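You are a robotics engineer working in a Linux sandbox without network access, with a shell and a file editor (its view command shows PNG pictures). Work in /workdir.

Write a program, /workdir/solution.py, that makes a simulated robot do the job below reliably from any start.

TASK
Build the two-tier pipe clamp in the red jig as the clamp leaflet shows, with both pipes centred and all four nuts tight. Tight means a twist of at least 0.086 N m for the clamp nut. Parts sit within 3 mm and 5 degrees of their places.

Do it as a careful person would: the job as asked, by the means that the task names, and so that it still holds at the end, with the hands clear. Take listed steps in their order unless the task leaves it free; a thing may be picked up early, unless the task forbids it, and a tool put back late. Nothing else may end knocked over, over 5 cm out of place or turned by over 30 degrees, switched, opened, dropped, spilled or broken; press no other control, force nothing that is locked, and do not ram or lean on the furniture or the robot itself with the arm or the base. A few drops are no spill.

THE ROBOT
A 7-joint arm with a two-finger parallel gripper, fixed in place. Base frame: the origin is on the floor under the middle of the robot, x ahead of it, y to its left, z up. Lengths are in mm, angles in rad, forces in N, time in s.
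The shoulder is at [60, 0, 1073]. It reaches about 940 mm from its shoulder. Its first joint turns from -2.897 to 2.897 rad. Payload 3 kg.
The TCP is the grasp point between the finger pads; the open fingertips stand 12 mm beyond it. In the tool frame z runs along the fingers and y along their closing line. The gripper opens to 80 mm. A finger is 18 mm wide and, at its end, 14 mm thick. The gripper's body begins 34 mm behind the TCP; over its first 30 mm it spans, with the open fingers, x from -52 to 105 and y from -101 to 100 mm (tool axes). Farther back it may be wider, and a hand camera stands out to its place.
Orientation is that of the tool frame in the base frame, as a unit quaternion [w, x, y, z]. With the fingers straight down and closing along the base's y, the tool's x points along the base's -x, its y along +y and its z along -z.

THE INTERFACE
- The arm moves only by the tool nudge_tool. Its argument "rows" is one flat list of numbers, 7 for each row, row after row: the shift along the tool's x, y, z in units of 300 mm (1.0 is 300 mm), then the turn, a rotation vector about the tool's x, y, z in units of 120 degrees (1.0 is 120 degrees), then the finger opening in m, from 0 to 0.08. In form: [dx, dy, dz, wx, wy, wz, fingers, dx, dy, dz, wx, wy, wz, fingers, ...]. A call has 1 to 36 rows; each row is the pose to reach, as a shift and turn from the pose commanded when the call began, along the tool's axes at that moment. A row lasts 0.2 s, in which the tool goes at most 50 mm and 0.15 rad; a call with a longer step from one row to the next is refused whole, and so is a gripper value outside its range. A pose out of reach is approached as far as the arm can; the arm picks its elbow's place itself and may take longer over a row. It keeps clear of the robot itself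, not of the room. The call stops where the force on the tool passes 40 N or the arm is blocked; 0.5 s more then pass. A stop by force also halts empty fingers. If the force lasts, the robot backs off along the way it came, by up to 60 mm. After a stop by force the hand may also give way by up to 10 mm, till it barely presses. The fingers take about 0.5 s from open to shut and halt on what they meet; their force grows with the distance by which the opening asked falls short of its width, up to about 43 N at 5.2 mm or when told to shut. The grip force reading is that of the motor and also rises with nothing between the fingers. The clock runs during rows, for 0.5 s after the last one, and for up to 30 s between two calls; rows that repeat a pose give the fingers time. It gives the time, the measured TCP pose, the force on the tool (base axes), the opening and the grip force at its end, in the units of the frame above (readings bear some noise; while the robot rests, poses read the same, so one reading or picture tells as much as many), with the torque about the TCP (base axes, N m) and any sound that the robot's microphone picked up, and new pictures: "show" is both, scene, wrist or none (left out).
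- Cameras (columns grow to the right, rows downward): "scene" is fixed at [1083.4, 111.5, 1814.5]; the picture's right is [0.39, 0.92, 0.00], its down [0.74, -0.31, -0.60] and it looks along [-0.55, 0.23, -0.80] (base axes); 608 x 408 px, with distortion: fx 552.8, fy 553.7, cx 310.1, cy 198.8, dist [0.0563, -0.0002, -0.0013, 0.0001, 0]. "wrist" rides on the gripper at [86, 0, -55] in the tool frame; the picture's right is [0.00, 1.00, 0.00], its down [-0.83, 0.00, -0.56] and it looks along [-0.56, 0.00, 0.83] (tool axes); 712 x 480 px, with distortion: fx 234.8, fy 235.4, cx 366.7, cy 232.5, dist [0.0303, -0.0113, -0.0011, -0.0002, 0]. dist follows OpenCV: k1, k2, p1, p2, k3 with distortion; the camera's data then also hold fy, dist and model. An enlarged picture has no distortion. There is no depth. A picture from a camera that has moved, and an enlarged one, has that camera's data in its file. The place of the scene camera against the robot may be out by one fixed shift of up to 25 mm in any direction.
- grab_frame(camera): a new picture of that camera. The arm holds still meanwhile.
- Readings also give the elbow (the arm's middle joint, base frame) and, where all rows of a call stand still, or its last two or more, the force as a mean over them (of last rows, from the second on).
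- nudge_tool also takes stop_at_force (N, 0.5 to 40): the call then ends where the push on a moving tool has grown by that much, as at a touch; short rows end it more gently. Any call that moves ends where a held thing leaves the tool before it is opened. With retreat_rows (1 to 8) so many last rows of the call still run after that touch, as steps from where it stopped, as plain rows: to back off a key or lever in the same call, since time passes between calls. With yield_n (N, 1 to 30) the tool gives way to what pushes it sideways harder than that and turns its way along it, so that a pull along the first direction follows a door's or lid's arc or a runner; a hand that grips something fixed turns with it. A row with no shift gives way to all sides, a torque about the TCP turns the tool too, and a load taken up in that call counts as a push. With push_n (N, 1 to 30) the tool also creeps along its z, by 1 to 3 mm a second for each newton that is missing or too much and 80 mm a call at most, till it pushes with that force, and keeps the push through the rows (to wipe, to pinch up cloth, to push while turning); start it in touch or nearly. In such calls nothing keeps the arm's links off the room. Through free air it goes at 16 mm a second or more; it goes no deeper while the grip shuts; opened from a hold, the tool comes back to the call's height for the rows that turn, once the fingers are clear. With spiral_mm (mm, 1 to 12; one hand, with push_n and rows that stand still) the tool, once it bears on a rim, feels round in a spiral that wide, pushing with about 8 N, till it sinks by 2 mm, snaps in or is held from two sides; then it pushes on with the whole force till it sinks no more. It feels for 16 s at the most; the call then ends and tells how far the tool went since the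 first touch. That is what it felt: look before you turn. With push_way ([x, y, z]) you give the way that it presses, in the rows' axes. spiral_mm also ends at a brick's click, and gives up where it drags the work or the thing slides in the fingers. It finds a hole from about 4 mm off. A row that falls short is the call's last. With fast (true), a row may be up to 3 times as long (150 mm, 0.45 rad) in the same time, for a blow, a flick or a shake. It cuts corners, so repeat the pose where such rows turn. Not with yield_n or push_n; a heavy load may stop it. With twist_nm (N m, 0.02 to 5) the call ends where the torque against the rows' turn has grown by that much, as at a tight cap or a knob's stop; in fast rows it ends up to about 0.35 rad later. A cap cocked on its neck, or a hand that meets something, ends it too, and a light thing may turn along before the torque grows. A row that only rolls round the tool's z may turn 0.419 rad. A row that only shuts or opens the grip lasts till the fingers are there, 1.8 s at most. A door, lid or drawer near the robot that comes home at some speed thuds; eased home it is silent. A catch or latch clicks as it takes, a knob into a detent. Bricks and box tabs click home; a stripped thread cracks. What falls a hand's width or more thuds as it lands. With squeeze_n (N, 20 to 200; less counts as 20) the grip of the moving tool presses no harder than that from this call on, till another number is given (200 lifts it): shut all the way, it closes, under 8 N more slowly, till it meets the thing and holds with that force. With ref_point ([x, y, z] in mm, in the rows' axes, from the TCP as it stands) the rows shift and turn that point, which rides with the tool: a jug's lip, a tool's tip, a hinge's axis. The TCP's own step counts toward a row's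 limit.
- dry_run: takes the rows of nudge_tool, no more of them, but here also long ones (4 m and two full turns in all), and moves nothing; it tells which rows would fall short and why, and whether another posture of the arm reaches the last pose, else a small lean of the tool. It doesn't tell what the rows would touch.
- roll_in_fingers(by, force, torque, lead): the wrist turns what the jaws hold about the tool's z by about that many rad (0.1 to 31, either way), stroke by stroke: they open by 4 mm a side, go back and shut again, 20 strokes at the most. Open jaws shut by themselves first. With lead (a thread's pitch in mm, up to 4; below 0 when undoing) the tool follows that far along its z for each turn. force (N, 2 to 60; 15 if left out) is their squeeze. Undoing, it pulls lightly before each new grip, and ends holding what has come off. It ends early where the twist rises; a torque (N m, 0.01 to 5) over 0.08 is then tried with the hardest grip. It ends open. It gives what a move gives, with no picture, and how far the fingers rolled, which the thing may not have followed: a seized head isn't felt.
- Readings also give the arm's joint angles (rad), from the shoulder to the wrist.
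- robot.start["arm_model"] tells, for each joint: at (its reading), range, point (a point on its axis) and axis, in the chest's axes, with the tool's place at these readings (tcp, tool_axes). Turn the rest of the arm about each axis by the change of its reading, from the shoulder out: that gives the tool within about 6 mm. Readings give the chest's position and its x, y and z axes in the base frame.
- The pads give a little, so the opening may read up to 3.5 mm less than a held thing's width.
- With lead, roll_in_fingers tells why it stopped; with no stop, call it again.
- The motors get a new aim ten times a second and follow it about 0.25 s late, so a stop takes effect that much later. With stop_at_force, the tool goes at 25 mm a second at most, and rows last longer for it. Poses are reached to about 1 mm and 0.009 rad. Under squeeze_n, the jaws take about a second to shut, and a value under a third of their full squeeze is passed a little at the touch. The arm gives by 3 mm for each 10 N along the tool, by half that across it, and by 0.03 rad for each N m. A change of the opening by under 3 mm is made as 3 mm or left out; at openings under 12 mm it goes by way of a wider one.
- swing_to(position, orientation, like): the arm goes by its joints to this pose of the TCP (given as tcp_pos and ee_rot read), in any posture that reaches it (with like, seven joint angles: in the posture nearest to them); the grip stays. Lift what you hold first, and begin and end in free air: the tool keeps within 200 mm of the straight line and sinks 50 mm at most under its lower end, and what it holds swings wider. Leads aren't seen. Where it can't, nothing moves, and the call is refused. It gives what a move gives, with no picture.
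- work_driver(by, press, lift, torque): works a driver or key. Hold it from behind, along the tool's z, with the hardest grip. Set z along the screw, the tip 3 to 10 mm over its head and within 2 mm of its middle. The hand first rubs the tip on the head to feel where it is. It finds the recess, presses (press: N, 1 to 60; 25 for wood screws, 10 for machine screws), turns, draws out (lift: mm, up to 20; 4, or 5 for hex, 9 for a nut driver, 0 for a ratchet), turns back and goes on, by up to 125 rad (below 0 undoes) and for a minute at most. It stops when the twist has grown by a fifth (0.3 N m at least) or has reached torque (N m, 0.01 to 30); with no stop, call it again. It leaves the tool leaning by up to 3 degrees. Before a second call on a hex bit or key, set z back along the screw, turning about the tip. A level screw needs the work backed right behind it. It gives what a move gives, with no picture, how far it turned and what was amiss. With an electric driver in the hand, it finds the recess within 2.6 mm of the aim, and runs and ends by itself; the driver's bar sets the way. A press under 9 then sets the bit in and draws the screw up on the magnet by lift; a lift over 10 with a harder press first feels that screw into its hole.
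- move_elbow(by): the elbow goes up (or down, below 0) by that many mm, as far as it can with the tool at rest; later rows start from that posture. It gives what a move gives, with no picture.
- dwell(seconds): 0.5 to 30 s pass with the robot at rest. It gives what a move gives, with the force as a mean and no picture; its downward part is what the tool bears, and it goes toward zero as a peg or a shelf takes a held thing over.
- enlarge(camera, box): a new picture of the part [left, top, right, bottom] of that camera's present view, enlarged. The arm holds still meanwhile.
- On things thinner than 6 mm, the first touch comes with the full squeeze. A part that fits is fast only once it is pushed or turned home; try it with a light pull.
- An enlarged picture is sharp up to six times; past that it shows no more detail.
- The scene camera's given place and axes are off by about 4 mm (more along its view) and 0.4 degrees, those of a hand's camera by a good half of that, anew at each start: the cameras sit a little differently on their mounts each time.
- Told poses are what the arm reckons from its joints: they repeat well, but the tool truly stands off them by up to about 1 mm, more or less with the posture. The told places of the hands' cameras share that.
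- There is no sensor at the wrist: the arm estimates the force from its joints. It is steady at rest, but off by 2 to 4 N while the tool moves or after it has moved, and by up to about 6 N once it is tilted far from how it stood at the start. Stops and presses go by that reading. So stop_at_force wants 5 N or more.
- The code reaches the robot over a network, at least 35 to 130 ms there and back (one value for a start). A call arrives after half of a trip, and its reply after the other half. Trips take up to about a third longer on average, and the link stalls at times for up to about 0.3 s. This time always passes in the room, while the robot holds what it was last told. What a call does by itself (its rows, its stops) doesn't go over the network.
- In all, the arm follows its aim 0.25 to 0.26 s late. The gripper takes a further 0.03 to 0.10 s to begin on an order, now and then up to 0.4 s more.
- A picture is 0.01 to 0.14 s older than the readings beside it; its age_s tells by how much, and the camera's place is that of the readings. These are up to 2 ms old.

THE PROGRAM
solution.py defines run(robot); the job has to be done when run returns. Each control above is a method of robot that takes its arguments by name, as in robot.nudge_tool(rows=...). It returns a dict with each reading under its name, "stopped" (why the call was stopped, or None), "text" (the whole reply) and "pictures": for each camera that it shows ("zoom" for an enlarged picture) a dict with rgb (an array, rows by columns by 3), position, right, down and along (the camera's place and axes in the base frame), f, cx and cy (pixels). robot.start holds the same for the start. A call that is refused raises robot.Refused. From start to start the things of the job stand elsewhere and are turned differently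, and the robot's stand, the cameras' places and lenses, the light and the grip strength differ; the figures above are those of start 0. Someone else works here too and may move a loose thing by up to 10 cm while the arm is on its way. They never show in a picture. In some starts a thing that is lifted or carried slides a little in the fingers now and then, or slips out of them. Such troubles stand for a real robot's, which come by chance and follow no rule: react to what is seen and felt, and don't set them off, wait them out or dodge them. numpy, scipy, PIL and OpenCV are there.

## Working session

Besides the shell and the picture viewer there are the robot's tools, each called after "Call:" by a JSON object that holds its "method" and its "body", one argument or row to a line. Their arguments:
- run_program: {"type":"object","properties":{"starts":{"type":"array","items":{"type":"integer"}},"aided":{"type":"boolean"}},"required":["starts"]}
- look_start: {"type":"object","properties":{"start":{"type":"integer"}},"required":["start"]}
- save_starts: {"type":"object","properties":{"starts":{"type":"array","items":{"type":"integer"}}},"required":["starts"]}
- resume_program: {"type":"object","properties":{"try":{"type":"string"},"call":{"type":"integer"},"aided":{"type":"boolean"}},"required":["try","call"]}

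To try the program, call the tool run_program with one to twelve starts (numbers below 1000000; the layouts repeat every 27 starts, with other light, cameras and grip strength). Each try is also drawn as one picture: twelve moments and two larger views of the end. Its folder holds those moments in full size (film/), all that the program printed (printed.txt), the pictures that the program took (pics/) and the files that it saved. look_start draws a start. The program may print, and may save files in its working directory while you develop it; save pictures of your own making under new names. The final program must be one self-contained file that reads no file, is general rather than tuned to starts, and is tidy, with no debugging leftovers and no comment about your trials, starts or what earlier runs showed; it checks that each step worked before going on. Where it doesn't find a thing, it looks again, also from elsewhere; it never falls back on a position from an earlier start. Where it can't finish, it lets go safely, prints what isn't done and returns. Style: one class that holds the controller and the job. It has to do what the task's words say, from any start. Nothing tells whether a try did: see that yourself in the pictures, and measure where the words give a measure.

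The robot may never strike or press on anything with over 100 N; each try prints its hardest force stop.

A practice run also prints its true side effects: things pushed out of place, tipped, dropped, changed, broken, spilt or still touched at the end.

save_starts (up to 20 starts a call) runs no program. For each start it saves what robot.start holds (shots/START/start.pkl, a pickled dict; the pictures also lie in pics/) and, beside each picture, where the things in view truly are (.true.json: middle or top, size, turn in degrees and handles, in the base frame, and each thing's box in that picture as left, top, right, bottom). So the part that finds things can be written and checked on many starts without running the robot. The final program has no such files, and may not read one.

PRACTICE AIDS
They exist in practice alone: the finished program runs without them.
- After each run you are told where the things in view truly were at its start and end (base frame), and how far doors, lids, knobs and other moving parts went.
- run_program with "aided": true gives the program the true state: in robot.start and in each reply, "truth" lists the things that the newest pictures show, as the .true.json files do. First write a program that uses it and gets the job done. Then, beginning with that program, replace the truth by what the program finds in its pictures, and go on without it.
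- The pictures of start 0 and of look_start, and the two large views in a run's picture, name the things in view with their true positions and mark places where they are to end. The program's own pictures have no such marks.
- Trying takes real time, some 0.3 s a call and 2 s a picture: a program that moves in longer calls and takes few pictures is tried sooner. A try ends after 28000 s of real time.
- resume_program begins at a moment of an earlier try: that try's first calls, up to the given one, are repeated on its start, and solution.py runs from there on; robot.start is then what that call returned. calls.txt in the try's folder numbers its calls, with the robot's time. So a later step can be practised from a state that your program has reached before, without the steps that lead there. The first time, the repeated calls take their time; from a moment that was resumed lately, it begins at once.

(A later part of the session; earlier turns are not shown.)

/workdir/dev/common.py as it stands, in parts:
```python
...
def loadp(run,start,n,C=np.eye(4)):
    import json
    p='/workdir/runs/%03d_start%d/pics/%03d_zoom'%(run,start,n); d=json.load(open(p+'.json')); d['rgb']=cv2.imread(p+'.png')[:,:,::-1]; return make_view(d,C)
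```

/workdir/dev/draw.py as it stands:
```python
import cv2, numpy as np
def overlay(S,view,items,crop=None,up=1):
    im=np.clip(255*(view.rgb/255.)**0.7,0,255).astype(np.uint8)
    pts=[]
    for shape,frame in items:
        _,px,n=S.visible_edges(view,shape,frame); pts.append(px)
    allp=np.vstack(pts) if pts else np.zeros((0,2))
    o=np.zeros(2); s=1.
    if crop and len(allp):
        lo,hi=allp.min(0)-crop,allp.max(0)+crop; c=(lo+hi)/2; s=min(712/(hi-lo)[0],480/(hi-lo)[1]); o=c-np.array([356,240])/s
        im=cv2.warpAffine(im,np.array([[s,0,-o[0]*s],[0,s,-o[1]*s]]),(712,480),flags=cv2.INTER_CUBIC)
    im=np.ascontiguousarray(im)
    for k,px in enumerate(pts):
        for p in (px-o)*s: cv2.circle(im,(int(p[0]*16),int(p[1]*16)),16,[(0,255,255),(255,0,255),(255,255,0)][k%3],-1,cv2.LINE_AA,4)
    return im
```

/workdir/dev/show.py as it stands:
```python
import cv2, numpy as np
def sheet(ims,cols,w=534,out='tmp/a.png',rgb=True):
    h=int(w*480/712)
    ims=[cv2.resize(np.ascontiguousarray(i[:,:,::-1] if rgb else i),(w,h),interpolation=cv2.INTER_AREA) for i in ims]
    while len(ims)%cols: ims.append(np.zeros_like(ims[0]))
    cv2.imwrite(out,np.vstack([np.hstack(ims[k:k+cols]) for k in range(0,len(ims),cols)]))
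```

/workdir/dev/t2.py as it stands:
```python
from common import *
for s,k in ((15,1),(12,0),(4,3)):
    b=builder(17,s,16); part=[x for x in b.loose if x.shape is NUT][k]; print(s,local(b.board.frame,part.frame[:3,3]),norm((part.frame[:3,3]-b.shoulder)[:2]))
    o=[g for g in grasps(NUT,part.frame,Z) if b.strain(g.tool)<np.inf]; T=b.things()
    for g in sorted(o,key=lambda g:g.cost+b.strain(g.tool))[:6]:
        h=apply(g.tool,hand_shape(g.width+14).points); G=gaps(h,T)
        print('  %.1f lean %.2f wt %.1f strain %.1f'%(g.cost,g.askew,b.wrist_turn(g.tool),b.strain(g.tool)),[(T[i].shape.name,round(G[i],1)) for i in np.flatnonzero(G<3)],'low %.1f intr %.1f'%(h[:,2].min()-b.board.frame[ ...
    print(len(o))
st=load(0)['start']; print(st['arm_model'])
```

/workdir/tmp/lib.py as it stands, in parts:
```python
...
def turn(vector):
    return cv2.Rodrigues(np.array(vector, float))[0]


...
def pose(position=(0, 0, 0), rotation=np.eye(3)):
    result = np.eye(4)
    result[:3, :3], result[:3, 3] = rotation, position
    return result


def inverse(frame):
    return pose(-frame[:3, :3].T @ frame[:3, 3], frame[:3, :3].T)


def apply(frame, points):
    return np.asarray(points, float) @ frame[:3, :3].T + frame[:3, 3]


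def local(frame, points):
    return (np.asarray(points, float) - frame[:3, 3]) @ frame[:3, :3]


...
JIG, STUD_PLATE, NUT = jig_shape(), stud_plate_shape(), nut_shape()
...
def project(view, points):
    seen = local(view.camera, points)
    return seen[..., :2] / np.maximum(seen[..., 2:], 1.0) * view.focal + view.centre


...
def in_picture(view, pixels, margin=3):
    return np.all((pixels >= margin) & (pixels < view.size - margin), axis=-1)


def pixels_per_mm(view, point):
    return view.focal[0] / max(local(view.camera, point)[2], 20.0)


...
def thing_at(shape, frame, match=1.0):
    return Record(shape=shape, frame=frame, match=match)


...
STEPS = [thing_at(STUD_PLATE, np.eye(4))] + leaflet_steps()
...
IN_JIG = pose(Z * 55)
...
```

```bash
cd /workdir && cat src/a_geometry.py src/b_shapes.py src/c_vision.py
```

```text
"""Builds the two-tier pipe clamp in the red jig.

Every part is located by fitting its edges to enlarged pictures of the hand camera: where it lies, how it sits in
the fingers, and where it has ended. Lengths are in mm and angles in rad; poses are 4 x 4 matrices.
"""
from contextlib import suppress
from functools import lru_cache
from itertools import count, product
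from operator import attrgetter, itemgetter
from types import SimpleNamespace as Record

import cv2
import numpy as np
from scipy import ndimage, optimize, signal
from scipy.spatial.transform import Rotation

X, Y, Z = np.eye(3)
CORNERS = np.array(list(product((1, -1), repeat=3)))


# ---------------------------------------------------------------- poses

def turn(vector):
    return cv2.Rodrigues(np.array(vector, float))[0]


def turn_vector(rotation):
    return Rotation.from_matrix(rotation).as_rotvec()


def pose(position=(0, 0, 0), rotation=np.eye(3)):
    result = np.eye(4)
    result[:3, :3], result[:3, 3] = rotation, position
    return result


def inverse(frame):
    return pose(-frame[:3, :3].T @ frame[:3, 3], frame[:3, :3].T)


def apply(frame, points):
    return np.asarray(points, float) @ frame[:3, :3].T + frame[:3, 3]


def local(frame, points):
    return (np.asarray(points, float) - frame[:3, 3]) @ frame[:3, :3]


def shifted(frame, shift):
    return pose(frame[:3, 3] + shift, frame[:3, :3])


def norm(vectors):
    return np.sqrt(np.sum(np.square(vectors), axis=-1))


def unit(vectors):
    return vectors / np.maximum(norm(vectors), 1e-9)[..., None]


def wrap(angle, period=2 * np.pi):
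    return (angle + period / 2) % period - period / 2


def yaw_of(frame):
    return np.arctan2(frame[1, 0] - frame[0, 1], frame[0, 0] + frame[1, 1])


def apart(a, b):
    """Distance and angle between two poses."""
    return norm(a[:3, 3] - b[:3, 3]), np.arccos(np.clip((np.sum(a[:3, :3] * b[:3, :3]) - 1) / 2, -1, 1))


def swing(source, target):
    """The shortest rotation that takes one direction to another."""
    axis = np.cross(source, target)
    return turn(unit(axis) * np.arctan2(norm(axis), source @ target))


# ---------------------------------------------------------------- shapes of the parts, each about its middle

def box_distance(points, middle, half):
    excess = np.abs(points - middle) - half
    return norm(np.maximum(excess, 0)) + np.minimum(excess.max(axis=-1), 0)


def rod_distance(points, middle, radius, half, axis=2):
    offset = points - middle
    side, end = norm(np.delete(offset, axis, axis=-1)) - radius, np.abs(offset[..., axis]) - half
    return np.hypot(np.maximum(side, 0), np.maximum(end, 0)) + np.minimum(np.maximum(side, end), 0)


def quarter(points):
    return np.concatenate([np.abs(points[..., :2]), points[..., 2:]], axis=-1)


def line(a, b, step=2.5):
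    """Samples of an edge: each row holds a point and the edge's direction there."""
    a, b = np.array(a, float), np.array(b, float)
    samples = max(1, int(norm(b - a) / step))
    share = (np.arange(samples)[:, None] + 0.5) / samples
    return np.hstack([a + share * (b - a), np.tile(unit(b - a), (samples, 1))])


def arc(middle, radius, u=X, v=Y, span=2 * np.pi, samples=24):
    angle = (np.arange(samples)[:, None] + 0.5) / samples * span
    return np.hstack([middle + radius * (np.cos(angle) * u + np.sin(angle) * v), np.cos(angle) * v - np.sin(angle) * u])


def mirrored(edges):
    """Edges given for one quarter of a part, completed to the whole."""
    return np.vstack([edge * np.tile([x, y, 1], 2) for edge in edges for x, y in product((1, -1), repeat=2)])


def make_shape(name, colour, half, edges, distance, **more):
    """half: half sizes; distance: signed distance from the surface; rods: round lengths, seen by their outline;
    face: height of the edges that show best from above; period: the turn about z after which it looks the same;
    sided: whether it has an upper side; round: whether it looks the same however it is rolled about x;
    grips: rows of point, closing line, width and cost."""
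    shape = dict(rods=[], face=half[2], period=np.pi, sided=True, round=False, long=max(half) > 40, grips=[])
    return Record(name=name, colour=colour, half=np.array(half, float), edges=edges, distance=distance,
                  **{**shape, **more})


def altered(record, **changes):
    return Record(**{**vars(record), **changes})


def bar_shape(name, colour, height, groove=0.0):
    """A half shell with its groove upward, or a flat plate."""
    top = height / 2
    edges = [line((14.85, 34.85, -top), (14.85, 34.85, top))]
    for z, start in ((top - 0.15, groove), (0.15 - top, 0)):
        edges += [line((0, 34.85, z), (15, 34.85, z)), line((14.85, start, z), (14.85, 35, z), 2.4),
                  arc((0, STUD_Y, z), 5.65, Y, X, np.pi, 12)]
    if groove:
        edges += [line((0, groove, top), (15, groove, top)), arc((15, 0, top), groove, Y, -Z, np.pi / 2, 7)]

    def distance(points):
        block = box_distance(points, 0, (15, 35, top))
        return np.maximum(block, groove - np.hypot(points[..., 1], points[..., 2] - top)) if groove else block

    grips = [(X * x, Y, 70, abs(x) / 10) for x in (0, 6, -6)]
    grips += [(Y * y - Z * groove / 3 * (y == 0), X, 30, 2 + abs(y) / 20) for y in (0, 14, -14, 24, -24)]
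    return make_shape(name, colour, (15, 35, top), mirrored(edges), distance, sided=groove > 0, grips=grips)


def nut_shape():
    edges = [arc(Z * side * z, radius) for side in (1, -1) for z, radius in ((4, 5.26), (3.3, 4.57))]
    flat = np.vstack([line((8.5, 4.9, -3.3), (8.5, 4.9, 3.3), 1.5)]
                     + [line(*((8.5, 4.9 * y, side * (4 - 0.7 * y * y)) for y in ends), 1.1)
                        for side in (1, -1) for ends in ((-1, -1 / 3), (-1 / 3, 1 / 3), (1 / 3, 1))])
    sixths = [turn(Z * k * np.pi / 3) for k in range(6)]
    edges += [np.hstack([flat[:, :3] @ sixth.T, flat[:, 3:] @ sixth.T]) for sixth in sixths]
    normals = np.array([sixth @ X for sixth in sixths[:3]])

    def distance(points):
        outside = np.maximum(np.abs(points @ normals.T).max(axis=-1) - 8.5, np.abs(points[..., 2]) - 4)
        return np.maximum(outside, np.clip(np.abs(points[..., 2]) + 1.26, 4.57, 5.26) - norm(points[..., :2]))

    grips = [(0 * X, sixth @ across, width, cost)
             for sixth in sixths[:3] for across, width, cost in ((X, 17, 0), (Y, 19, 3))]
    grips += [(sixth @ X * 5, Z, 8, 4) for sixth in sixths]
    return make_shape("nut", "steel", (8.5, 9.8, 4), np.vstack(edges), distance,
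                      period=np.pi / 3, sided=False, grips=grips)


def stud_plate_shape():
    edges = [line(start, (65, 30, z), 4) for z in (-48, -43.4) for start in ((0, 30, z), (65, 0, z))]
    edges += [arc((STUD_X, STUD_Y, 48), 3.4), arc((STUD_X, STUD_Y, 46.4), 4.9)]
    rods = [((x, y, 27), (x, y, 45), 4.8) for x, y in STUDS]

    def distance(points):
        return np.minimum(box_distance(points, Z * -45.7, (65, 30, 2.3)),
                          rod_distance(quarter(points), (STUD_X, STUD_Y, -0.8), 5, 47.2))

    return make_shape("stud plate", "steel", (65, 30, 48), mirrored(edges), distance, rods=rods, face=-43.4,
                      grips=[(X * x - Z * 45.7, Y, 60, 0) for x in (10, -10)])


def pipe_shape(name, radius):
    """A pipe along x."""
    edges = [arc(X * end, r, Y, Z, samples=30) for end in (85, -85) for r in (radius, radius - 2.1)]
    grips = [(X * x, turn(X * roll) @ Y, 2 * radius, abs(x) / 20 + abs(roll))
             for x in (12, -12, 35, -35) for roll in (0, 0.3, -0.3, 0.6, -0.6)]
    return make_shape(name, "steel", (85, radius, radius), np.vstack(edges),
                      lambda points: rod_distance(points, 0, radius, 85, 0),
                      rods=[((-84, 0, 0), (84, 0, 0), radius)], face=0, sided=False, round=True, grips=grips)


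def jig_shape():
    edges = [line(*ends, 3) for z in (-10.5, -3.8) for ends in (((0, 43.6, z), (76, 43.6, z)),
                                                                ((77.7, 0, z), (77.7, 42, z)))]
    for x, y, z in ((65.7, 30.65, 6.8), (65.7, 30.65, 11), (71.9, 36, 11), (71.9, 36, -3.8)):
        edges += [line((37, y, z), (x - 0.7, y, z)), line((x, 0, z), (x, y, z))]
    edges += [line((36.1, 0, 6.8), (36.1, 30, 6.8)), line((36.1, 31, 11), (36.1, 36, 11)),
              line((71.9, 36, -3.8), (71.9, 36, 11))]

    def distance(points):
        ends = np.maximum(box_distance(quarter(points), X * 54, (17.9, 36, 11)),
                          -box_distance(points, Z * 16.8, (65.7, 30.65, 10)))
        return np.minimum(ends, box_distance(points, Z * -7.15, (77.7, 43.6, 3.35)))

    return make_shape("jig", "red", (78, 44, 11), mirrored(edges), distance)


def block_shape(name, half):
    edges = [line(np.multiply(half, start), half, 6) for start in ((0, 1, 1), (1, 0, 1))]
    return make_shape(name, "wood", half, mirrored(edges), lambda points: box_distance(points, 0, half))


STUD_X, STUD_Y = 50.0, 22.5
STUDS = [(STUD_X, STUD_Y), (-STUD_X, -STUD_Y), (STUD_X, -STUD_Y), (-STUD_X, STUD_Y)]
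BOARD = block_shape("board", (290, 160, 4.5))
JIG, STUD_PLATE, NUT = jig_shape(), stud_plate_shape(), nut_shape()
GREEN, BLACK = bar_shape("green half shell", "green", 20, 12.9), bar_shape("black half shell", "black", 16, 9.45)
SPACER, COVER = bar_shape("gold spacer plate", "gold", 4), bar_shape("silver cover plate", "steel", 7)
THICK_PIPE, THIN_PIPE = pipe_shape("thick pipe", 12.5), pipe_shape("thin pipe", 9)
STUD_TIPS = altered(STUD_PLATE, face=48, half=np.array((24, 24, 48)))
STUD_BASE = altered(STUD_PLATE, edges=STUD_PLATE.edges[STUD_PLATE.edges[:, 2] < 0], rods=[])


# ---------------------------------------------------------------- pictures and the fitting of shapes to them

def make_view(picture, correction=np.eye(4)):
    """A picture with its camera. The correction turns the told pose of the camera into the measured one;
    screens are the things that may hide others in it."""
    told = pose(picture["position"], Rotation.from_matrix(
        np.column_stack([picture[axis] for axis in ("right", "down", "along")])).as_matrix())
    rgb = np.ascontiguousarray(picture["rgb"], np.uint8)
    focal = np.array([picture["f"], picture.get("fy", picture["f"])])
    centre = np.array([picture["cx"], picture["cy"]]) - 0.5
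    if picture.get("dist") is not None:
        matrix = np.array([[focal[0], 0, centre[0]], [0, focal[1], centre[1]], [0, 0, 1]])
        rgb = cv2.undistort(rgb, matrix, np.array(picture["dist"], float))
    tone = np.log(cv2.GaussianBlur(rgb.astype(np.float32), (0, 0), 0.9) + 40)
    return Record(rgb=rgb, tone=tone, field=edge_field(tone), light=np.percentile(rgb[::8, ::8].mean(axis=-1), 60),
                  told=told, camera=told @ correction, focal=focal, centre=centre, size=np.array(rgb.shape[1::-1]),
                  screens=[])


def project(view, points):
    seen = local(view.camera, points)
    return seen[..., :2] / np.maximum(seen[..., 2:], 1.0) * view.focal + view.centre


def rays(view, pixels):
    plane = (np.asarray(pixels, float) - view.centre) / view.focal
    return unit(np.concatenate([plane, np.ones_like(plane[..., :1])], axis=-1) @ view.camera[:3, :3].T)


def on_level(view, pixels, height):
    way, eye = rays(view, pixels), view.camera[:3, 3]
    return eye + way * (height - eye[2]) / np.minimum(way[..., 2:], -1e-3)


def in_picture(view, pixels, margin=3):
    return np.all((pixels >= margin) & (pixels < view.size - margin), axis=-1)


def pixels_per_mm(view, point):
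    return view.focal[0] / max(local(view.camera, point)[2], 20.0)


def sample(image, pixels):
    return cv2.remap(image, pixels.astype(np.float32), None, cv2.INTER_LINEAR, borderMode=cv2.BORDER_REPLICATE)


def hidden(screen, points, eye):
    """Which of the points a thing hides from the eye."""
    points = local(screen.frame, points)
    sight = local(screen.frame, eye) - points + 1e-9
    low, high = np.sort([(side * screen.shape.half - points) / sight for side in (1, -1)], axis=0)
    enter, leave = np.maximum(low.max(axis=1), 1 / norm(sight)), np.minimum(high.min(axis=1), 1)
    result = enter < leave
    if result.any():
        shares = np.linspace(enter[result], leave[result], 14)[1:-1, :, None]
        result[result] = screen.shape.distance(points[result] + shares * sight[result]).min(axis=0) < 0
    return result


def visible_edges(view, shape, frame):
    """The edge points of a shape that the camera can see: their places, pixels and normals in the picture."""
    eye = local(frame, view.camera[:3, 3])
    edges = [shape.edges]
    for a, b, radius in shape.rods:
        axis = unit(np.subtract(b, a))
        out = eye - a - (eye - a) @ axis * axis
        near = min(radius / max(norm(out), 1e-6), 1.0)
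        for side in (1, -1):
            offset = radius * (near * unit(out) + side * np.sqrt(1 - near ** 2) * np.cross(axis, unit(out)))
            edges.append(line(a + offset, b + offset))
    edges = np.vstack(edges)
    steps = np.array([0.7, 1.5, 3, 5, 8, 12, 18, 26, 36])[:, None, None]
    edges = edges[shape.distance(edges[:, :3] + steps * unit(eye - edges[:, :3])).min(axis=0) > -0.05]
    points, ways = apply(frame, edges[:, :3]), edges[:, 3:] @ frame[:3, :3].T
    pixels = project(view, points)
    keep = in_picture(view, pixels)
    for screen in view.screens:
        keep[keep] = ~hidden(screen, points[keep], view.camera[:3, 3])
    along = unit(project(view, points + 0.1 * ways) - pixels)
    return points[keep], pixels[keep], along[keep, ::-1] * (1, -1)


def find_edges(view, pixels, normals, reach):
    """For each pixel, the offset along its normal to the likeliest edge in the picture, and how sure that is."""
    span = int(np.ceil(reach)) + 6
    offsets = np.arange(-span, span + 1)
    across = pixels[:, None] + offsets[:, None] * normals[:, None]
    along = normals[:, None, ::-1] * (1, -1)
    profile = sum(sample(view.tone, across + k * along) for k in (-2, -1, 0, 1, 2)) / 5
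    change = profile[:, 2:] - profile[:, :-2]
    grey = change.mean(axis=-1)
    slope = np.hypot(grey, norm(change - grey[..., None]))
    before, middle, after = slope[:, 4:-6], slope[:, 5:-5], slope[:, 6:-4]
    shading = np.minimum(slope[:, :-10], slope[:, 10:])
    crisp = np.maximum(middle - shading, 0) ** 2 / (middle + 1e-6) * ((middle >= before) & (middle > after))
    sure = crisp ** 2 / (crisp ** 2 + 0.018 ** 2)
    merit = sure * crisp ** 0.25 * np.exp(-0.5 * (offsets[6:-6] / (0.8 * reach)) ** 2)
    best = np.arange(len(pixels)), merit.argmax(axis=1)
    bend = np.minimum(before[best] - 2 * middle[best] + after[best], -1e-9)
    return offsets[6:-6][best[1]] + np.clip(0.5 * (before[best] - after[best]) / bend, -0.5, 0.5), sure[best]


def robust_step(jacobian, offset, sure, reach, stiffness, pull):
    """Least squares that disregards stray edges; the stiffness holds the step toward the pull."""
    step = np.zeros(jacobian.shape[1])
    for share in (1.0, 0.6, 0.4, 0.3, 0.3):
        weight = sure / (1 + ((offset - jacobian @ step) / max(share * reach, 1.0)) ** 2) ** 2
        weighted = jacobian.T * (weight / (reach / 2) ** 2)
        step = np.linalg.solve(weighted @ jacobian + stiffness, weighted @ offset + stiffness @ pull)
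    return step


def nudged(frame, step):
    return pose(frame[:3, 3] + step[:3], turn(step[3:]) @ frame[:3, :3])


# How freely a fit may shift (mm) and turn (rad) a pose along and about x, y and z.
FREE = (10, 10, 10, 0.3, 0.3, 0.3)
LEVEL = (10, 10, 10, 0.0003, 0.0003, 0.3)
RESTING = (10, 10, 0.05, 0.0003, 0.0003, 0.3)
STANDING = (10, 10, 1, 0.001, 0.001, 0.3)
GRIPPED = (10, 1, 10, 0.03, 0.3, 0.03)
GOOD_FIT, FAIR_FIT, POOR_FIT = 0.68, 0.42, 0.28


def edge_field(tone):
    """The direction of the edge at each pixel, as a doubled angle; its length nears 1 at a clear edge."""
    dx, dy = (cv2.Sobel(tone, cv2.CV_32F, *order, scale=1 / 8) for order in ((1, 0), (0, 1)))
    xx, yy, xy = ((a * b).mean(axis=-1) for a, b in ((dx, dx), (dy, dy), (dx, dy)))
    shading = cv2.erode(cv2.blur(xx + yy, (3, 3)), np.ones((9, 9)))
    return np.dstack([xx - yy, 2 * xy]) / (xx + yy + 8 * shading + 0.013 ** 2)[..., None]


def agreement(field, normals):
    nx, ny = normals.T
    return np.maximum(field[..., 0] * (nx * nx - ny * ny) + field[..., 1] * 2 * nx * ny, 0)


def snap(view, shape, guess):
    """Of many small shifts of a pose across the view, the one in which both its sides and its ends lie on edges."""
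    points, _, normals = visible_edges(view, shape, guess)
    if len(points) < 12:
        return guess
    shifts = np.linspace(-12, 12, 19) if shape.long else np.linspace(-8, 8, 33)
    grid = np.array(list(product(shifts, shifts, np.linspace(-0.08, 0.08, 9) if shape.long else [0])))
    steps = np.hstack([grid[:, :2] @ view.camera[:3, :2].T, grid[:, 2:] * Z])
    moved = points + steps[:, None, :3] + np.cross(steps[:, None, 3:], points - guess[:3, 3])
    rarity = np.sum(normals @ np.linalg.inv(normals.T @ normals + np.eye(2)) * normals, axis=1)
    return nudged(guess, steps[np.argmax(agreement(sample(view.field, project(view, moved)), normals) @ rarity)])


def likeness(view, shape, frame):
    """The share of a shape's edges that the picture bears out, with much weight on its worst side."""
    _, pixels, normals = visible_edges(view, shape, frame)
    if len(pixels) < 12:
        return 0.0
    reach = max(2.0, 0.5 * pixels_per_mm(view, frame[:3, 3]))
    offset, sure = find_edges(view, pixels, normals, reach)
    found = unit(sample(view.field, (pixels + offset[:, None] * normals)[None])[0])
    match = sure * agreement(found, normals) ** 2 * np.exp(-0.5 * (offset / (0.6 * reach)) ** 2)
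    outward = normals * np.sign(np.sum(normals * (pixels - pixels.mean(axis=0)), axis=1, keepdims=True))
    sides = np.maximum(outward[::4] @ outward.T, 0) ** 6
    worst = np.min((sides @ match + 2 * match.mean()) / (sides.sum(axis=1) + 2))
    return float(np.sqrt(worst * match.mean()))


def fit(view, shape, guess, slack=FREE, reaches=(3, 2, 1.2, 0.7, 0.4, 0.3)):
    """The pose near the guess whose edges match the picture best, and its likeness."""
    frame, stiffness = guess, np.diag(1 / np.square(slack))
    for reach_mm in reaches:
        points, pixels, normals = visible_edges(view, shape, frame)
        if len(points) < 12:
            return guess, 0.0
        reach = np.clip(reach_mm * pixels_per_mm(view, frame[:3, 3]), 2.0, 40.0)
        offset, sure = find_edges(view, pixels, normals, reach)
        seen = local(view.camera, points)
        lateral = normals * view.focal / seen[:, 2:]
        slope = np.column_stack([lateral, -np.sum(lateral * seen[:, :2], axis=1) / seen[:, 2]]) @ view.camera[:3, :3].T
        jacobian = np.hstack([slope, np.cross(points - frame[:3, 3], slope)])
        pull = np.r_[guess[:3, 3] - frame[:3, 3], turn_vector(guess[:3, :3] @ frame[:3, :3].T)]
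        frame = nudged(frame, robust_step(jacobian, offset, sure, reach, stiffness, pull))
    return frame, likeness(view, shape, frame)


def best_fit(view, shape, guesses, **options):
    return max((fit(view, shape, guess, **options) for guess in guesses), key=itemgetter(1))


def refit(view, shape, expected, guesses, **options):
    """The fit from the expected pose, unless the one from another guess is clearly better."""
    found = fit(view, shape, expected, **options)
    other = found if found[1] > GOOD_FIT else best_fit(view, shape, [found[0], *guesses], **options)
    return other if other[1] > 1.35 * found[1] else found


def exposure(view, shape, frame):
    """The share of a shape's edges that no other thing hides."""
    clear = altered(view, screens=[])
    return len(visible_edges(view, shape, frame)[0]) / max(len(visible_edges(clear, shape, frame)[0]), 1)
```

```bash
cd /workdir && cat src/e_hand.py; cat dev/common.py; cat tmp/t2.py; cat tmp/t3.py; cat dev/mk.sh; ls; ls runs | tail -30
```

```text
# ---------------------------------------------------------------- the hand

DOWN = np.diag([-1.0, 1, -1])
WIDE_OPEN, RELEASE, STAND_OFF = 80.0, 10, 45.0
EASY, OUT_OF_REACH, IMPOSSIBLE = 5, 22, 90
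HAND_BODY = [((-21, -102, -48), (21, 102, -33)), ((-26, -102, -76), (26, 102, -48)),
             ((-32, -102, -112), (32, 102, -72)), ((-53, -17, -88), (-26, 17, -44)),
             ((67, -23, -92), (119, 23, -41)), ((25, -8, -100), (80, 8, -61)), ((-56, -56, -190), (56, 56, -110))]
PALM = block_shape("palm", (22, 102, 22))
WRIST_BACK, WRIST_SIDE = 207, 88
WRIST_UNDERSIDE = np.vstack([arc(Z * -64 * np.cos(angle), 64 * np.sin(angle), samples=int(32 * np.sin(angle)) + 1)
                             for angle in np.linspace(0, np.pi / 2, 9)])[:, :3]


def hand_pose(position, heading, lean=(0, 0, 0)):
    return pose(position, turn(lean) @ turn(Z * heading) @ DOWN)


def box_surface(low, high, step):
    """Points on the sides and the front of a box."""
    axes = [np.linspace(a, b, int((b - a) / step) + 2) for a, b in zip(low, high)]
    points = np.stack(np.meshgrid(*axes), axis=-1).reshape(-1, 3)
    return points[np.any((points == low) & (Z == 0) | (points == high), axis=1)]


@lru_cache(maxsize=None)
def hand_shape(opening):
    """The hand as points on its surface, to keep it clear, and its fingers as a solid that hides things."""
    inner = opening / 2
    finger = [((-8.5, inner, 9), (8.5, inner + 13.5, 12)), ((-9, inner, -6), (9, inner + 14, 9.5)),
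              ((-10, inner + 8, -16), (10, inner + 21, -6)), ((-11, inner + 13, -34), (11, inner + 28, -16))]
    side = np.vstack([box_surface(*box, 3.5) for box in finger])
    body = [box_surface(low, high, 7 if high[2] > -65 else 14) for low, high in HAND_BODY]

    def distance(points):
        return np.min([box_distance(quarter(points), np.add(a, b) / 2, np.subtract(b, a) / 2 + 1) for a, b in finger],
                      axis=0)

    return Record(half=np.array([12, inner + 29, 35]), distance=distance,
                  points=np.vstack([side, side * (1, -1, 1)] + body))


def hand_screens(tool, opening):
    """The fingers and the palm, as far as they hide things from the hand camera."""
    return [thing_at(hand_shape(round(opening)), tool), thing_at(PALM, tool @ pose(Z * -54))]


def finger_marks():
    """The edges of the wide open fingers that face the hand camera."""
    ends = [((8.5, 49.5, -4.5), (8.5, 49.5, 9.5)), ((8.5, 54.35, -4.5), (8.5, 54.35, 9.5)),
            ((8.5, 42, 10), (8.5, 54, 10)), ((-8.5, 41.6, -5.4), (-8.5, 47.6, -5.4)),
            ((8, 48.05, -5.4), (-8, 48.05, -5.4))]
    edges = np.vstack([line(a, b, 0.6) for a, b in ends])
    return Record(edges=np.vstack([edges, edges * (1, -1, 1, 1, -1, 1)]), rods=[],
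                  distance=lambda points: np.ones(points.shape[:-1]))


def thing_at(shape, frame, match=1.0):
    return Record(shape=shape, frame=frame, match=match)


def corners(shape, frame, margin=0.0):
    return apply(frame, CORNERS * (shape.half + margin))


def underside(shape, frame):
    return apply(frame, shape.edges[:, :3])[:, 2].min()


def hull(shape, frame):
    """Points all over the box round a part."""
    points = box_surface(-shape.half, shape.half, 9)
    return apply(frame, np.vstack([points, -points[points[:, 2] == shape.half[2]]]))


def gaps(points, things, enough=8.0):
    """How near the points come to each of the things, as far as that is less than enough."""
    extents = [np.abs(thing.frame[:3, :3]) @ thing.shape.half + enough for thing in things]
    result = np.full(len(things), enough)
    for k in sorted(range(len(things)), key=lambda k: -things[k].frame[2, 3] - extents[k][2]):
        points = points[points[:, 2] < things[k].frame[2, 3] + extents[k][2]]
        near = points[np.all(np.abs(points - things[k].frame[:3, 3]) < extents[k], axis=1)]
        if len(near):
            result[k] = min(things[k].shape.distance(local(things[k].frame, near)).min(), enough)
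    return result


def grasps(shape, frame, up):
    """Ways to take a part. across: its closing line; square: the way that meets its top squarely."""
    for point, closing, width, cost in shape.grips:
        point, across = apply(frame, point), frame[:3, :3] @ closing
        plumb = unit(across * across[2] - Z)
        square = unit(np.cross(across, frame[:3, 0])) if shape.round else -frame[:3, :3] @ up
        square = -square if shape.round and square[2] > 0 else square
        inward = square if square[2] < -0.6 and abs(square @ across) < 0.1 else plumb
        ways = [turn(across * pitch) @ plumb for pitch in np.linspace(-0.8, 0.8, 9)]
        for way, side, depth in product([inward] + [way for way in ways if way @ inward < 0.998], (1, -1),
                                        (4, 6, 8.5, 10.5)):
            if way[2] < -0.6 and abs(across[2]) < 0.75:
                tool = pose(point - inward * depth, np.column_stack([np.cross(side * across, way), side * across, way]))
                yield Record(tool=tool, point=point, across=across, square=square, width=width, drawback=cost,
                             opening=min(width + RELEASE, WIDE_OPEN))


def varied(grasp, change):
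    """The grasp, shifted along the pads and turned about the point that it holds."""
    rotation = grasp.tool[:3, :3] @ turn(change[2:] / 20)
    offset = local(grasp.tool, grasp.point) + (change[0], 0, change[1])
    return altered(grasp, tool=pose(grasp.point - rotation @ offset, rotation))


def held_pose(grasp, frame):
    """How a part sits in the fingers once they have squared and centred it."""
    grip, point = inverse(grasp.tool) @ frame, local(grasp.tool, grasp.point)
    across = grasp.across @ grasp.tool[:3, :3]
    return pose(point * (1, 0, 1), swing(across * np.sign(across[1]), Y)) @ shifted(grip, -point)


def awkwardness(shape, grasp):
    """A cost that grows as the pads stand askew to the part, or hold it only by their rims."""
    x, _, z = local(grasp.tool, grasp.point)
    _, closing, way = grasp.tool[:3, :3].T
    askew, lean, skew = np.arccos(np.clip([way @ grasp.square, -way[2], abs(closing @ grasp.across)], -1, 1))
    rim = max(abs(x) - 6, 0) + max(z - 7.5 - min(shape.half[2], 3.5) * (not shape.round), 0)
    return (grasp.drawback + askew * (3 + 2 * askew) + 2 * lean + skew * (1 + 2 * skew) * grasp.width
            + abs(np.hypot(x, z) - 6) / 4 + rim * (2 + rim))


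# ---------------------------------------------------------------- the leaflet

def leaflet_steps():
    """The parts that go on the stud plate, in order, each with its place in the stud plate's frame."""
    steps, level = [], -43.0
    for shell, pipe, plate in ((GREEN, THICK_PIPE, SPACER), (BLACK, THIN_PIPE, COVER)):
        for shape, rotation in ((shell, np.eye(3)), (pipe, np.eye(3)), (shell, OVERTURNED), (plate, np.eye(3))):
            half = 0 if shape.round else shape.half[2]
            places = (0,) if shape.round else (STUD_X, -STUD_X)
            steps += [thing_at(shape, pose((x, 0, level + half), rotation)) for x in places]
            level += 2 * half
    return steps + [thing_at(NUT, pose((x, y, level + NUT.half[2]))) for x, y in STUDS]


def goes_on_studs(shape):
    return not shape.long


def entry_height(step):
    """How far above its place a part first meets the studs, the jig's rim or its grooves."""
    return STUD_PLATE.half[2] - underside(step.shape, step.frame) if goes_on_studs(step.shape) else 12


STEPS = [thing_at(STUD_PLATE, np.eye(4))] + leaflet_steps()
KINDS = [STUD_PLATE, GREEN, BLACK, SPACER, COVER, THICK_PIPE, THIN_PIPE, NUT]
IN_JIG = pose(Z * 55)
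# The blocks that some parts are laid out on or between: the offset along the part's x and the half sizes.
SUPPORTS = {SPACER.name: [(0, (6, 30, 8))], COVER.name: [(0, (6, 30, 8))],
            STUD_PLATE.name: [(x, (12, 28, 10)) for x in (45, -45)],
            **{pipe.name: [(x, (10, pipe.half[1] + 9, 8)) for x in (63, -63)] for pipe in (THICK_PIPE, THIN_PIPE)}}
THREAD_PITCH, NUT_TORQUE = 1.5, 0.18


import sys,pickle,time,glob,os; sys.path.insert(0,'/workdir/dev'); sys.path.insert(0,'/workdir/tmp')
os.environ['OMP_NUM_THREADS']=os.environ['OPENBLAS_NUM_THREADS']='1'
src=''.join(open(f).read() for f in sorted(glob.glob('/workdir/src/*.py')))
if not os.path.exists('/workdir/tmp/lib.py') or open('/workdir/tmp/lib.py').read()!=src: open('/workdir/tmp/lib.py','w').write(src)
import numpy as np, lib as S, cv2
from lib import *
from draw import overlay
from show import sheet
cv2.setNumThreads(1)
np.set_printoptions(precision=2,suppress=True,linewidth=200)
def load(n):
    d=pickle.load(open(f'/workdir/data/{n}.pkl','rb')); d['C']=pickle.load(open('/workdir/data/cal.pkl','rb'))[n]
    d['start']=pickle.load(open(f'/workdir/shots/{n}/start.pkl','rb')); return d
BYNAME={s.name:s for s in KINDS+[JIG,BOARD,PALM]}
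def loadv(run,start,n):
    d=pickle.load(open('/workdir/runs/%03d_start%d/v%03d.pkl'%(run,start,n),'rb')); return unpack(d)
def unpack(d):
    c=d['camera']; rgb=cv2.imdecode(d['png'],1)
    v=make_view(dict(rgb=rgb,position=c[:3,3],right=c[:3,0],down=c[:3,1],along=c[:3,2],f=d['focal'][0],fy=d['focal'][1],cx=d['centre'][0]+.5,cy=d['centre'][1]+.5))
    v.screens=[thing_at(BYNAME[k] if isinstance(k,str) else hand_shape(round(k)),f) for k,f in d['screens'] if k!='support']
    if v.screens and not any(k=='palm' for k,f in d['screens']): v.screens.insert(1,thing_at(PALM,v.screens[0].frame@pose(Z*-54)))
    v.shape=BYNAME.get(d['shape']); v.guess=d['guess']; v.result=d['result']; return v
def builder(run,start,built=0):
    d=pickle.load(open('/workdir/runs/%03d_start%d/survey.pkl'%(run,start),'rb'))
    b=ClampBuilder(Record(start=pickle.load(open('/workdir/shots/%d/start.pkl'%(start%27),'rb'))))
    b.board,b.jig=thing_at(BOARD,d['board']),thing_at(JIG,d['jig']); b.clamp=d['jig']@IN_JIG; b.clutter=d['clutter'].astype(float); b.correction=d['correction']
    b.loose=[thing_at(BYNAME[n],f,m) for n,f,m in d['loose']]; b.note_supports()
    for s in STEPS[:built]:
        p=[x for x in b.loose if x.shape is s.shape]
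        if p and s.shape is not NUT: b.forget(min(p,key=lambda x:-x.frame[2,2]*s.frame[2,2]))
        b.built.append(s)
    return b
def mapimg(b):
    im=cv2.applyColorMap(np.clip(b.clutter*3,0,255).astype(np.uint8),cv2.COLORMAP_JET)[:,:,::-1].copy(); im[b.clutter==0]=200
    for t in b.things():
        p=((local(b.board.frame,corners(t.shape,t.frame))[:,:2]+MAP_HALF)/CELL).astype(np.int32); cv2.polylines(im,[cv2.convexHull(p)],1,(0,0,0))
    cv2.circle(im,tuple(((local(b.board.frame,b.shoulder)[:2]+MAP_HALF)/CELL).astype(int)),400,(255,255,255))
    return im[::-1]
def tilt_of(f): return np.arccos(np.clip(f[2,2],-1,1))
def loadp(run,start,n,C=np.eye(4)):
    import json
    p='/workdir/runs/%03d_start%d/pics/%03d_zoom'%(run,start,n); d=json.load(open(p+'.json')); d['rgb']=cv2.imread(p+'.png')[:,:,::-1]; return make_view(d,C)
import sys; sys.path.insert(0,'/workdir/dev')
from common import *
v=loadp(28,128,440); c=pose((440,425,815),turn(Z*np.radians(-4)))
def asm(c,n): return [thing_at(JIG,c@inverse(IN_JIG))]+[thing_at(s.shape,c@s.frame) for s in STEPS[1:n]]
v.screens=asm(c,11)
c,m=best_fit(v,STUD_PLATE,[shifted(c,s) for s in product((-3,0,3),repeat=3)],slack=LEVEL); v.screens=asm(c,11); c,m=fit(v,STUD_PLATE,c,LEVEL); print(c[:3,3],m)
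w=loadp(28,128,441); w.screens=asm(c,10); seat=c@STEPS[10].frame
for x in range(-9,10,3):
    f,m=fit(w,THIN_PIPE,seat@pose(X*x),STANDING); print(x,local(seat,f[:3,3]),round(m,2))
f,m=best_fit(w,THIN_PIPE,[seat@pose(X*x) for x in range(-24,25,3)],slack=STANDING)
im=w.rgb.copy(); im=cv2.resize(im,None,fx=2,fy=2)
for p in visible_edges(w,THIN_PIPE,f)[1]: cv2.circle(im,(int(p[0]*2+1),int(p[1]*2+1)),1,(255,0,0),-1)
cv2.imwrite('tmp/a.png',im[250:720,:,::-1])
import sys; sys.path.insert(0,'/workdir/dev')
from common import *
for n in (41,42,44,45,46,47):
    v=loadp(28,127,n); g=pose(on_level(v,v.size/2,753 if n==41 else 744))
    f,m=settle(v,NUT,g); f2=at_height(v,f,g[2,3])
    cube = np.stack(np.meshgrid(*[np.linspace(-0.96, 0.96, 15)] * 3), axis=-1).reshape(-1, 3) * NUT.half
    px=project(v,apply(f2,cube[NUT.distance(cube)<-.8])); col=np.median(sample(v.rgb,px[None])[0]+1.,axis=0)
    print(n,f[:3,3],round(np.degrees(tilt_of(f))),round(m,2),looks_like(v,NUT,f2),col,tints(col),round(col.mean()/v.light,2))
#!/bin/bash
# mk.sh final | dev [modefile]
cd /workdir; cat src/*.py > solution.py
if [ "$1" != final ]; then cat dev/tail.py $2 >> solution.py; fi
python3 -c "import solution" && wc -l solution.py
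data
dev
pics
runs
shots
solution.py
src
start0
tmp
024_start108
024_start109
024_start110
024_start94
024_start98
025_start111
025_start112
025_start113
025_start114
025_start115
025_start116
025_start117
025_start118
026_start119
026_start121
026_start122
026_start126
027_start119
028_start125
028_start127
028_start128
028_start129
028_start130
028_start131
028_start132
028_start133
028_start134
028_start135
028_start136
028_start137
```

```bash
cd /workdir && ls shots | tr '\n' ' '; ls runs/028_start128; cat runs/028_start128/printed.txt; sed -n 435,620p runs/028_start128/calls.txt | cut -c1-150
```

```text
0 1 10 11 12 13 14 15 16 17 18 19 2 20 21 22 23 24 25 26 27 28 29 3 4 5 6 7 8 9 calls.txt
film
film.png
pics
printed.txt
solution.py
Going for the green half shell again: the hand met something on its way to the green half shell.
Going for the green half shell again: the green half shell was no longer where it had been seen.
Going for the nut again: the nut could not be fitted as it was held.
Going for the nut again: the nut could not be fitted as it was held.
Going for the nut again: the nut could not be fitted as it was held.
Going for the nut again: the nut could not be fitted as it was held.
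The clamp is built and its four nuts are tight.
435 440.0 s dry_run
436 441.9 s nudge_tool
437 442.0 s enlarge
438 442.5 s dry_run
439 443.3 s nudge_tool
440 444.1 s nudge_tool
441 444.9 s nudge_tool
442 445.6 s nudge_tool
443 447.0 s nudge_tool
444 448.5 s nudge_tool
445 449.9 s nudge_tool
446 450.0 s enlarge
447 450.1 s dry_run
448 452.1 s nudge_tool
449 452.2 s enlarge
450 452.4 s enlarge
451 453.6 s nudge_tool
452 454.4 s nudge_tool
453 456.6 s nudge_tool
454 457.6 s nudge_tool
455 458.4 s nudge_tool
456 458.5 s enlarge
457 459.0 s enlarge
458 460.0 s nudge_tool
459 460.1 s dry_run
460 461.7 s nudge_tool
461 461.7 s enlarge
462 462.2 s dry_run
463 463.0 s nudge_tool
464 463.7 s nudge_tool
465 464.5 s nudge_tool
466 465.3 s nudge_tool
467 466.5 s nudge_tool
468 468.0 s nudge_tool
469 469.4 s nudge_tool
470 469.4 s enlarge
471 469.6 s dry_run
472 471.4 s nudge_tool
473 471.4 s enlarge
474 471.6 s enlarge
475 472.4 s nudge_tool
476 473.2 s nudge_tool
477 474.0 s nudge_tool
478 474.8 s nudge_tool
479 476.0 s nudge_tool
480 477.2 s nudge_tool
481 478.0 s nudge_tool
482 478.0 s enlarge
483 478.6 s enlarge
484 479.5 s nudge_tool
485 479.6 s dry_run
486 481.9 s nudge_tool
487 482.0 s enlarge
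488 482.4 s dry_run
489 483.2 s nudge_tool
490 484.0 s nudge_tool
491 484.8 s nudge_tool
492 485.8 s nudge_tool
493 487.0 s nudge_tool
494 488.5 s nudge_tool
495 490.7 s nudge_tool
496 490.7 s enlarge
497 490.9 s dry_run
498 492.5 s nudge_tool
499 492.6 s enlarge
500 492.7 s enlarge
501 494.9 s nudge_tool
502 496.3 s nudge_tool
503 497.3 s nudge_tool
504 498.1 s nudge_tool
505 498.1 s enlarge
506 498.7 s enlarge
507 505.7 s nudge_tool
508 505.8 s dry_run
509 509.1 s nudge_tool
510 509.2 s enlarge
511 510.1 s dry_run
512 511.2 s nudge_tool
513 512.0 s nudge_tool
514 512.8 s nudge_tool
515 513.6 s nudge_tool
516 514.7 s nudge_tool
517 515.7 s nudge_tool
518 517.1 s nudge_tool
519 517.2 s enlarge
520 517.4 s dry_run
521 519.2 s nudge_tool
522 520.4 s nudge_tool
523 521.4 s nudge_tool
524 521.5 s dry_run
525 523.5 s nudge_tool
526 524.5 s nudge_tool
527 524.5 s dry_run
528 525.9 s nudge_tool
529 526.0 s enlarge
530 526.6 s dry_run
531 527.4 s nudge_tool
532 528.1 s nudge_tool
533 528.9 s nudge_tool
534 529.7 s nudge_tool
535 530.9 s nudge_tool
536 532.1 s nudge_tool
537 533.5 s nudge_tool
538 533.5 s enlarge
539 533.7 s dry_run
540 536.1 s nudge_tool
541 536.1 s enlarge
542 536.2 s enlarge
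543 537.5 s nudge_tool
544 538.3 s nudge_tool
545 539.1 s nudge_tool
546 540.3 s nudge_tool
547 589.6 s roll_in_fingers
548 589.7 s enlarge
549 590.6 s nudge_tool
550 653.8 s roll_in_fingers
551 653.8 s enlarge
552 654.7 s nudge_tool
553 665.7 s roll_in_fingers
554 665.7 s enlarge
555 666.8 s nudge_tool
556 667.8 s nudge_tool
557 673.3 s nudge_tool
558 673.4 s dry_run
559 677.8 s nudge_tool
560 677.8 s enlarge
561 683.2 s dry_run
562 684.2 s nudge_tool
563 685.0 s nudge_tool
564 685.8 s nudge_tool
565 686.6 s nudge_tool
566 687.7 s nudge_tool
567 688.7 s nudge_tool
568 690.1 s nudge_tool
569 690.2 s enlarge
570 690.4 s dry_run
571 692.6 s nudge_tool
572 693.8 s nudge_tool
573 695.1 s nudge_tool
574 695.2 s dry_run
575 697.2 s nudge_tool
576 698.2 s nudge_tool
577 698.2 s dry_run
578 700.0 s nudge_tool
579 700.0 s enlarge
580 700.6 s dry_run
581 701.5 s nudge_tool
582 702.7 s nudge_tool
583 703.7 s nudge_tool
584 705.0 s nudge_tool
585 705.1 s enlarge
586 705.3 s dry_run
587 707.5 s nudge_tool
588 707.5 s enlarge
589 707.7 s enlarge
590 708.9 s nudge_tool
591 709.7 s nudge_tool
592 710.5 s nudge_tool
593 711.3 s nudge_tool
594 712.2 s nudge_tool
595 761.5 s roll_in_fingers
596 761.6 s enlarge
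597 762.5 s nudge_tool
598 825.5 s roll_in_fingers
599 825.6 s enlarge
600 826.4 s nudge_tool
601 837.4 s roll_in_fingers
602 837.5 s enlarge
603 838.5 s nudge_tool
604 839.5 s nudge_tool
605 841.3 s nudge_tool
606 841.4 s dry_run
607 844.0 s nudge_tool
608 844.0 s enlarge
609 845.4 s dry_run
610 846.1 s nudge_tool
611 846.9 s nudge_tool
612 847.7 s nudge_tool
613 848.5 s nudge_tool
614 849.6 s nudge_tool
615 850.6 s nudge_tool
616 852.0 s nudge_tool
617 852.1 s enlarge
618 852.4 s dry_run
619 854.6 s nudge_tool
620 855.7 s nudge_tool
```

```bash
cd /workdir && cat > tmp/t4.py <<'E'
import sys; sys.path.insert(0,'/workdir/dev')
from common import *
def asm(c,n): return [thing_at(JIG,c@inverse(IN_JIG))]+[thing_at(s.shape,c@s.frame) for s in STEPS[1:n]]
c0=pose((440,425,815),turn(Z*np.radians(-4)))
fs=sorted(glob.glob('runs/028_start128/pics/*_zoom.png'))
ns=[int(os.path.basename(f)[:3]) for f in fs]
print([n for n in ns if n>400])
ims=[]
for n in ns:
    if n<425: continue
    v=loadp(28,128,n)
    ends=project(v,apply(c0@STEPS[10].frame,[X*85,-X*85]))
    ok=in_picture(v,ends,10)
    if ok.any(): print(n,ok,round(pixels_per_mm(v,c0[:3,3]),1), local(c0,v.camera[:3,3]))
E
python3 tmp/t4.py
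```

```text
[405, 406, 411, 426, 430, 431, 440, 441, 445, 460, 464, 465, 474, 475, 479, 488, 491, 492, 498, 499, 504, 513, 516, 517, 525, 526, 530, 540, 543, 544, 549, 550, 554, 564, 574, 583, 586, 587, 595, 599, 602, 608, 618, 628, 634, 637, 638, 646, 650, 653, 659, 668, 678, 684, 688, 689, 697, 701, 704, 710, 719, 733, 741, 745, 746, 754, 758, 761]
430 [ True  True] 1.8 [-97.14   0.02 136.3 ]
431 [ True False] 3.6 [-97.14   0.02 136.3 ]
441 [ True  True] 2.4 [  0.42   1.13 196.9 ]
464 [False  True] 4.2 [ 33.79  -0.04 137.8 ]
465 [False  True] 3.1 [ 33.79  -0.04 137.8 ]
474 [False  True] 3.0 [ 36.71  -0.34 130.8 ]
475 [False  True] 6.2 [ 36.61  -0.25 130.5 ]
491 [False  True] 3.0 [136.65   1.14 138.2 ]
492 [False  True] 3.9 [136.66   1.04 138.1 ]
498 [False  True] 4.0 [136.54  -0.18 130.1 ]
499 [ True False] 4.3 [136.45  -0.18 130.  ]
513 [ True  True] 2.6 [225.26 -11.62 132.2 ]
516 [False  True] 4.6 [ 41.86  -0.78 130.7 ]
517 [False  True] 2.9 [ 41.96  -0.78 130.7 ]
525 [False  True] 2.8 [ 41.65   0.71 132.  ]
526 [False  True] 5.8 [ 41.95   0.73 131.9 ]
540 [ True False] 2.2 [281.15 -11.01 132.  ]
543 [False  True] 3.1 [136.87  -0.45 131.  ]
544 [False  True] 4.0 [136.77  -0.56 130.8 ]
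549 [False  True] 4.0 [136.12   0.1  131.2 ]
550 [ True False] 4.1 [136.03   0.09 130.8 ]
586 [False  True] 7.1 [ 24.26 -64.56 133.7 ]
587 [ True  True] 2.4 [ 24.46 -64.55 133.9 ]
599 [False  True] 6.7 [ -48.54 -107.15  106.7 ]
602 [False  True] 6.6 [ -53.19 -106.67  106.8 ]
638 [False  True] 3.4 [123.96 -18.1  136.  ]
646 [ True False] 6.9 [-20.61  66.82 112.9 ]
688 [False  True] 6.6 [ 25.46 -20.07 134.4 ]
689 [False  True] 3.0 [ 25.57 -20.17 134.4 ]
745 [False  True] 4.5 [124.31 -66.09 135.3 ]
746 [False  True] 3.6 [124.21 -66.1  135.3 ]
754 [ True False] 7.8 [-23.58  18.9  112.4 ]
758 [ True False] 5.7 [  45.76 -108.17  109.7 ]
761 [ True False] 5.8 [  43.53 -107.83  106.5 ]
```

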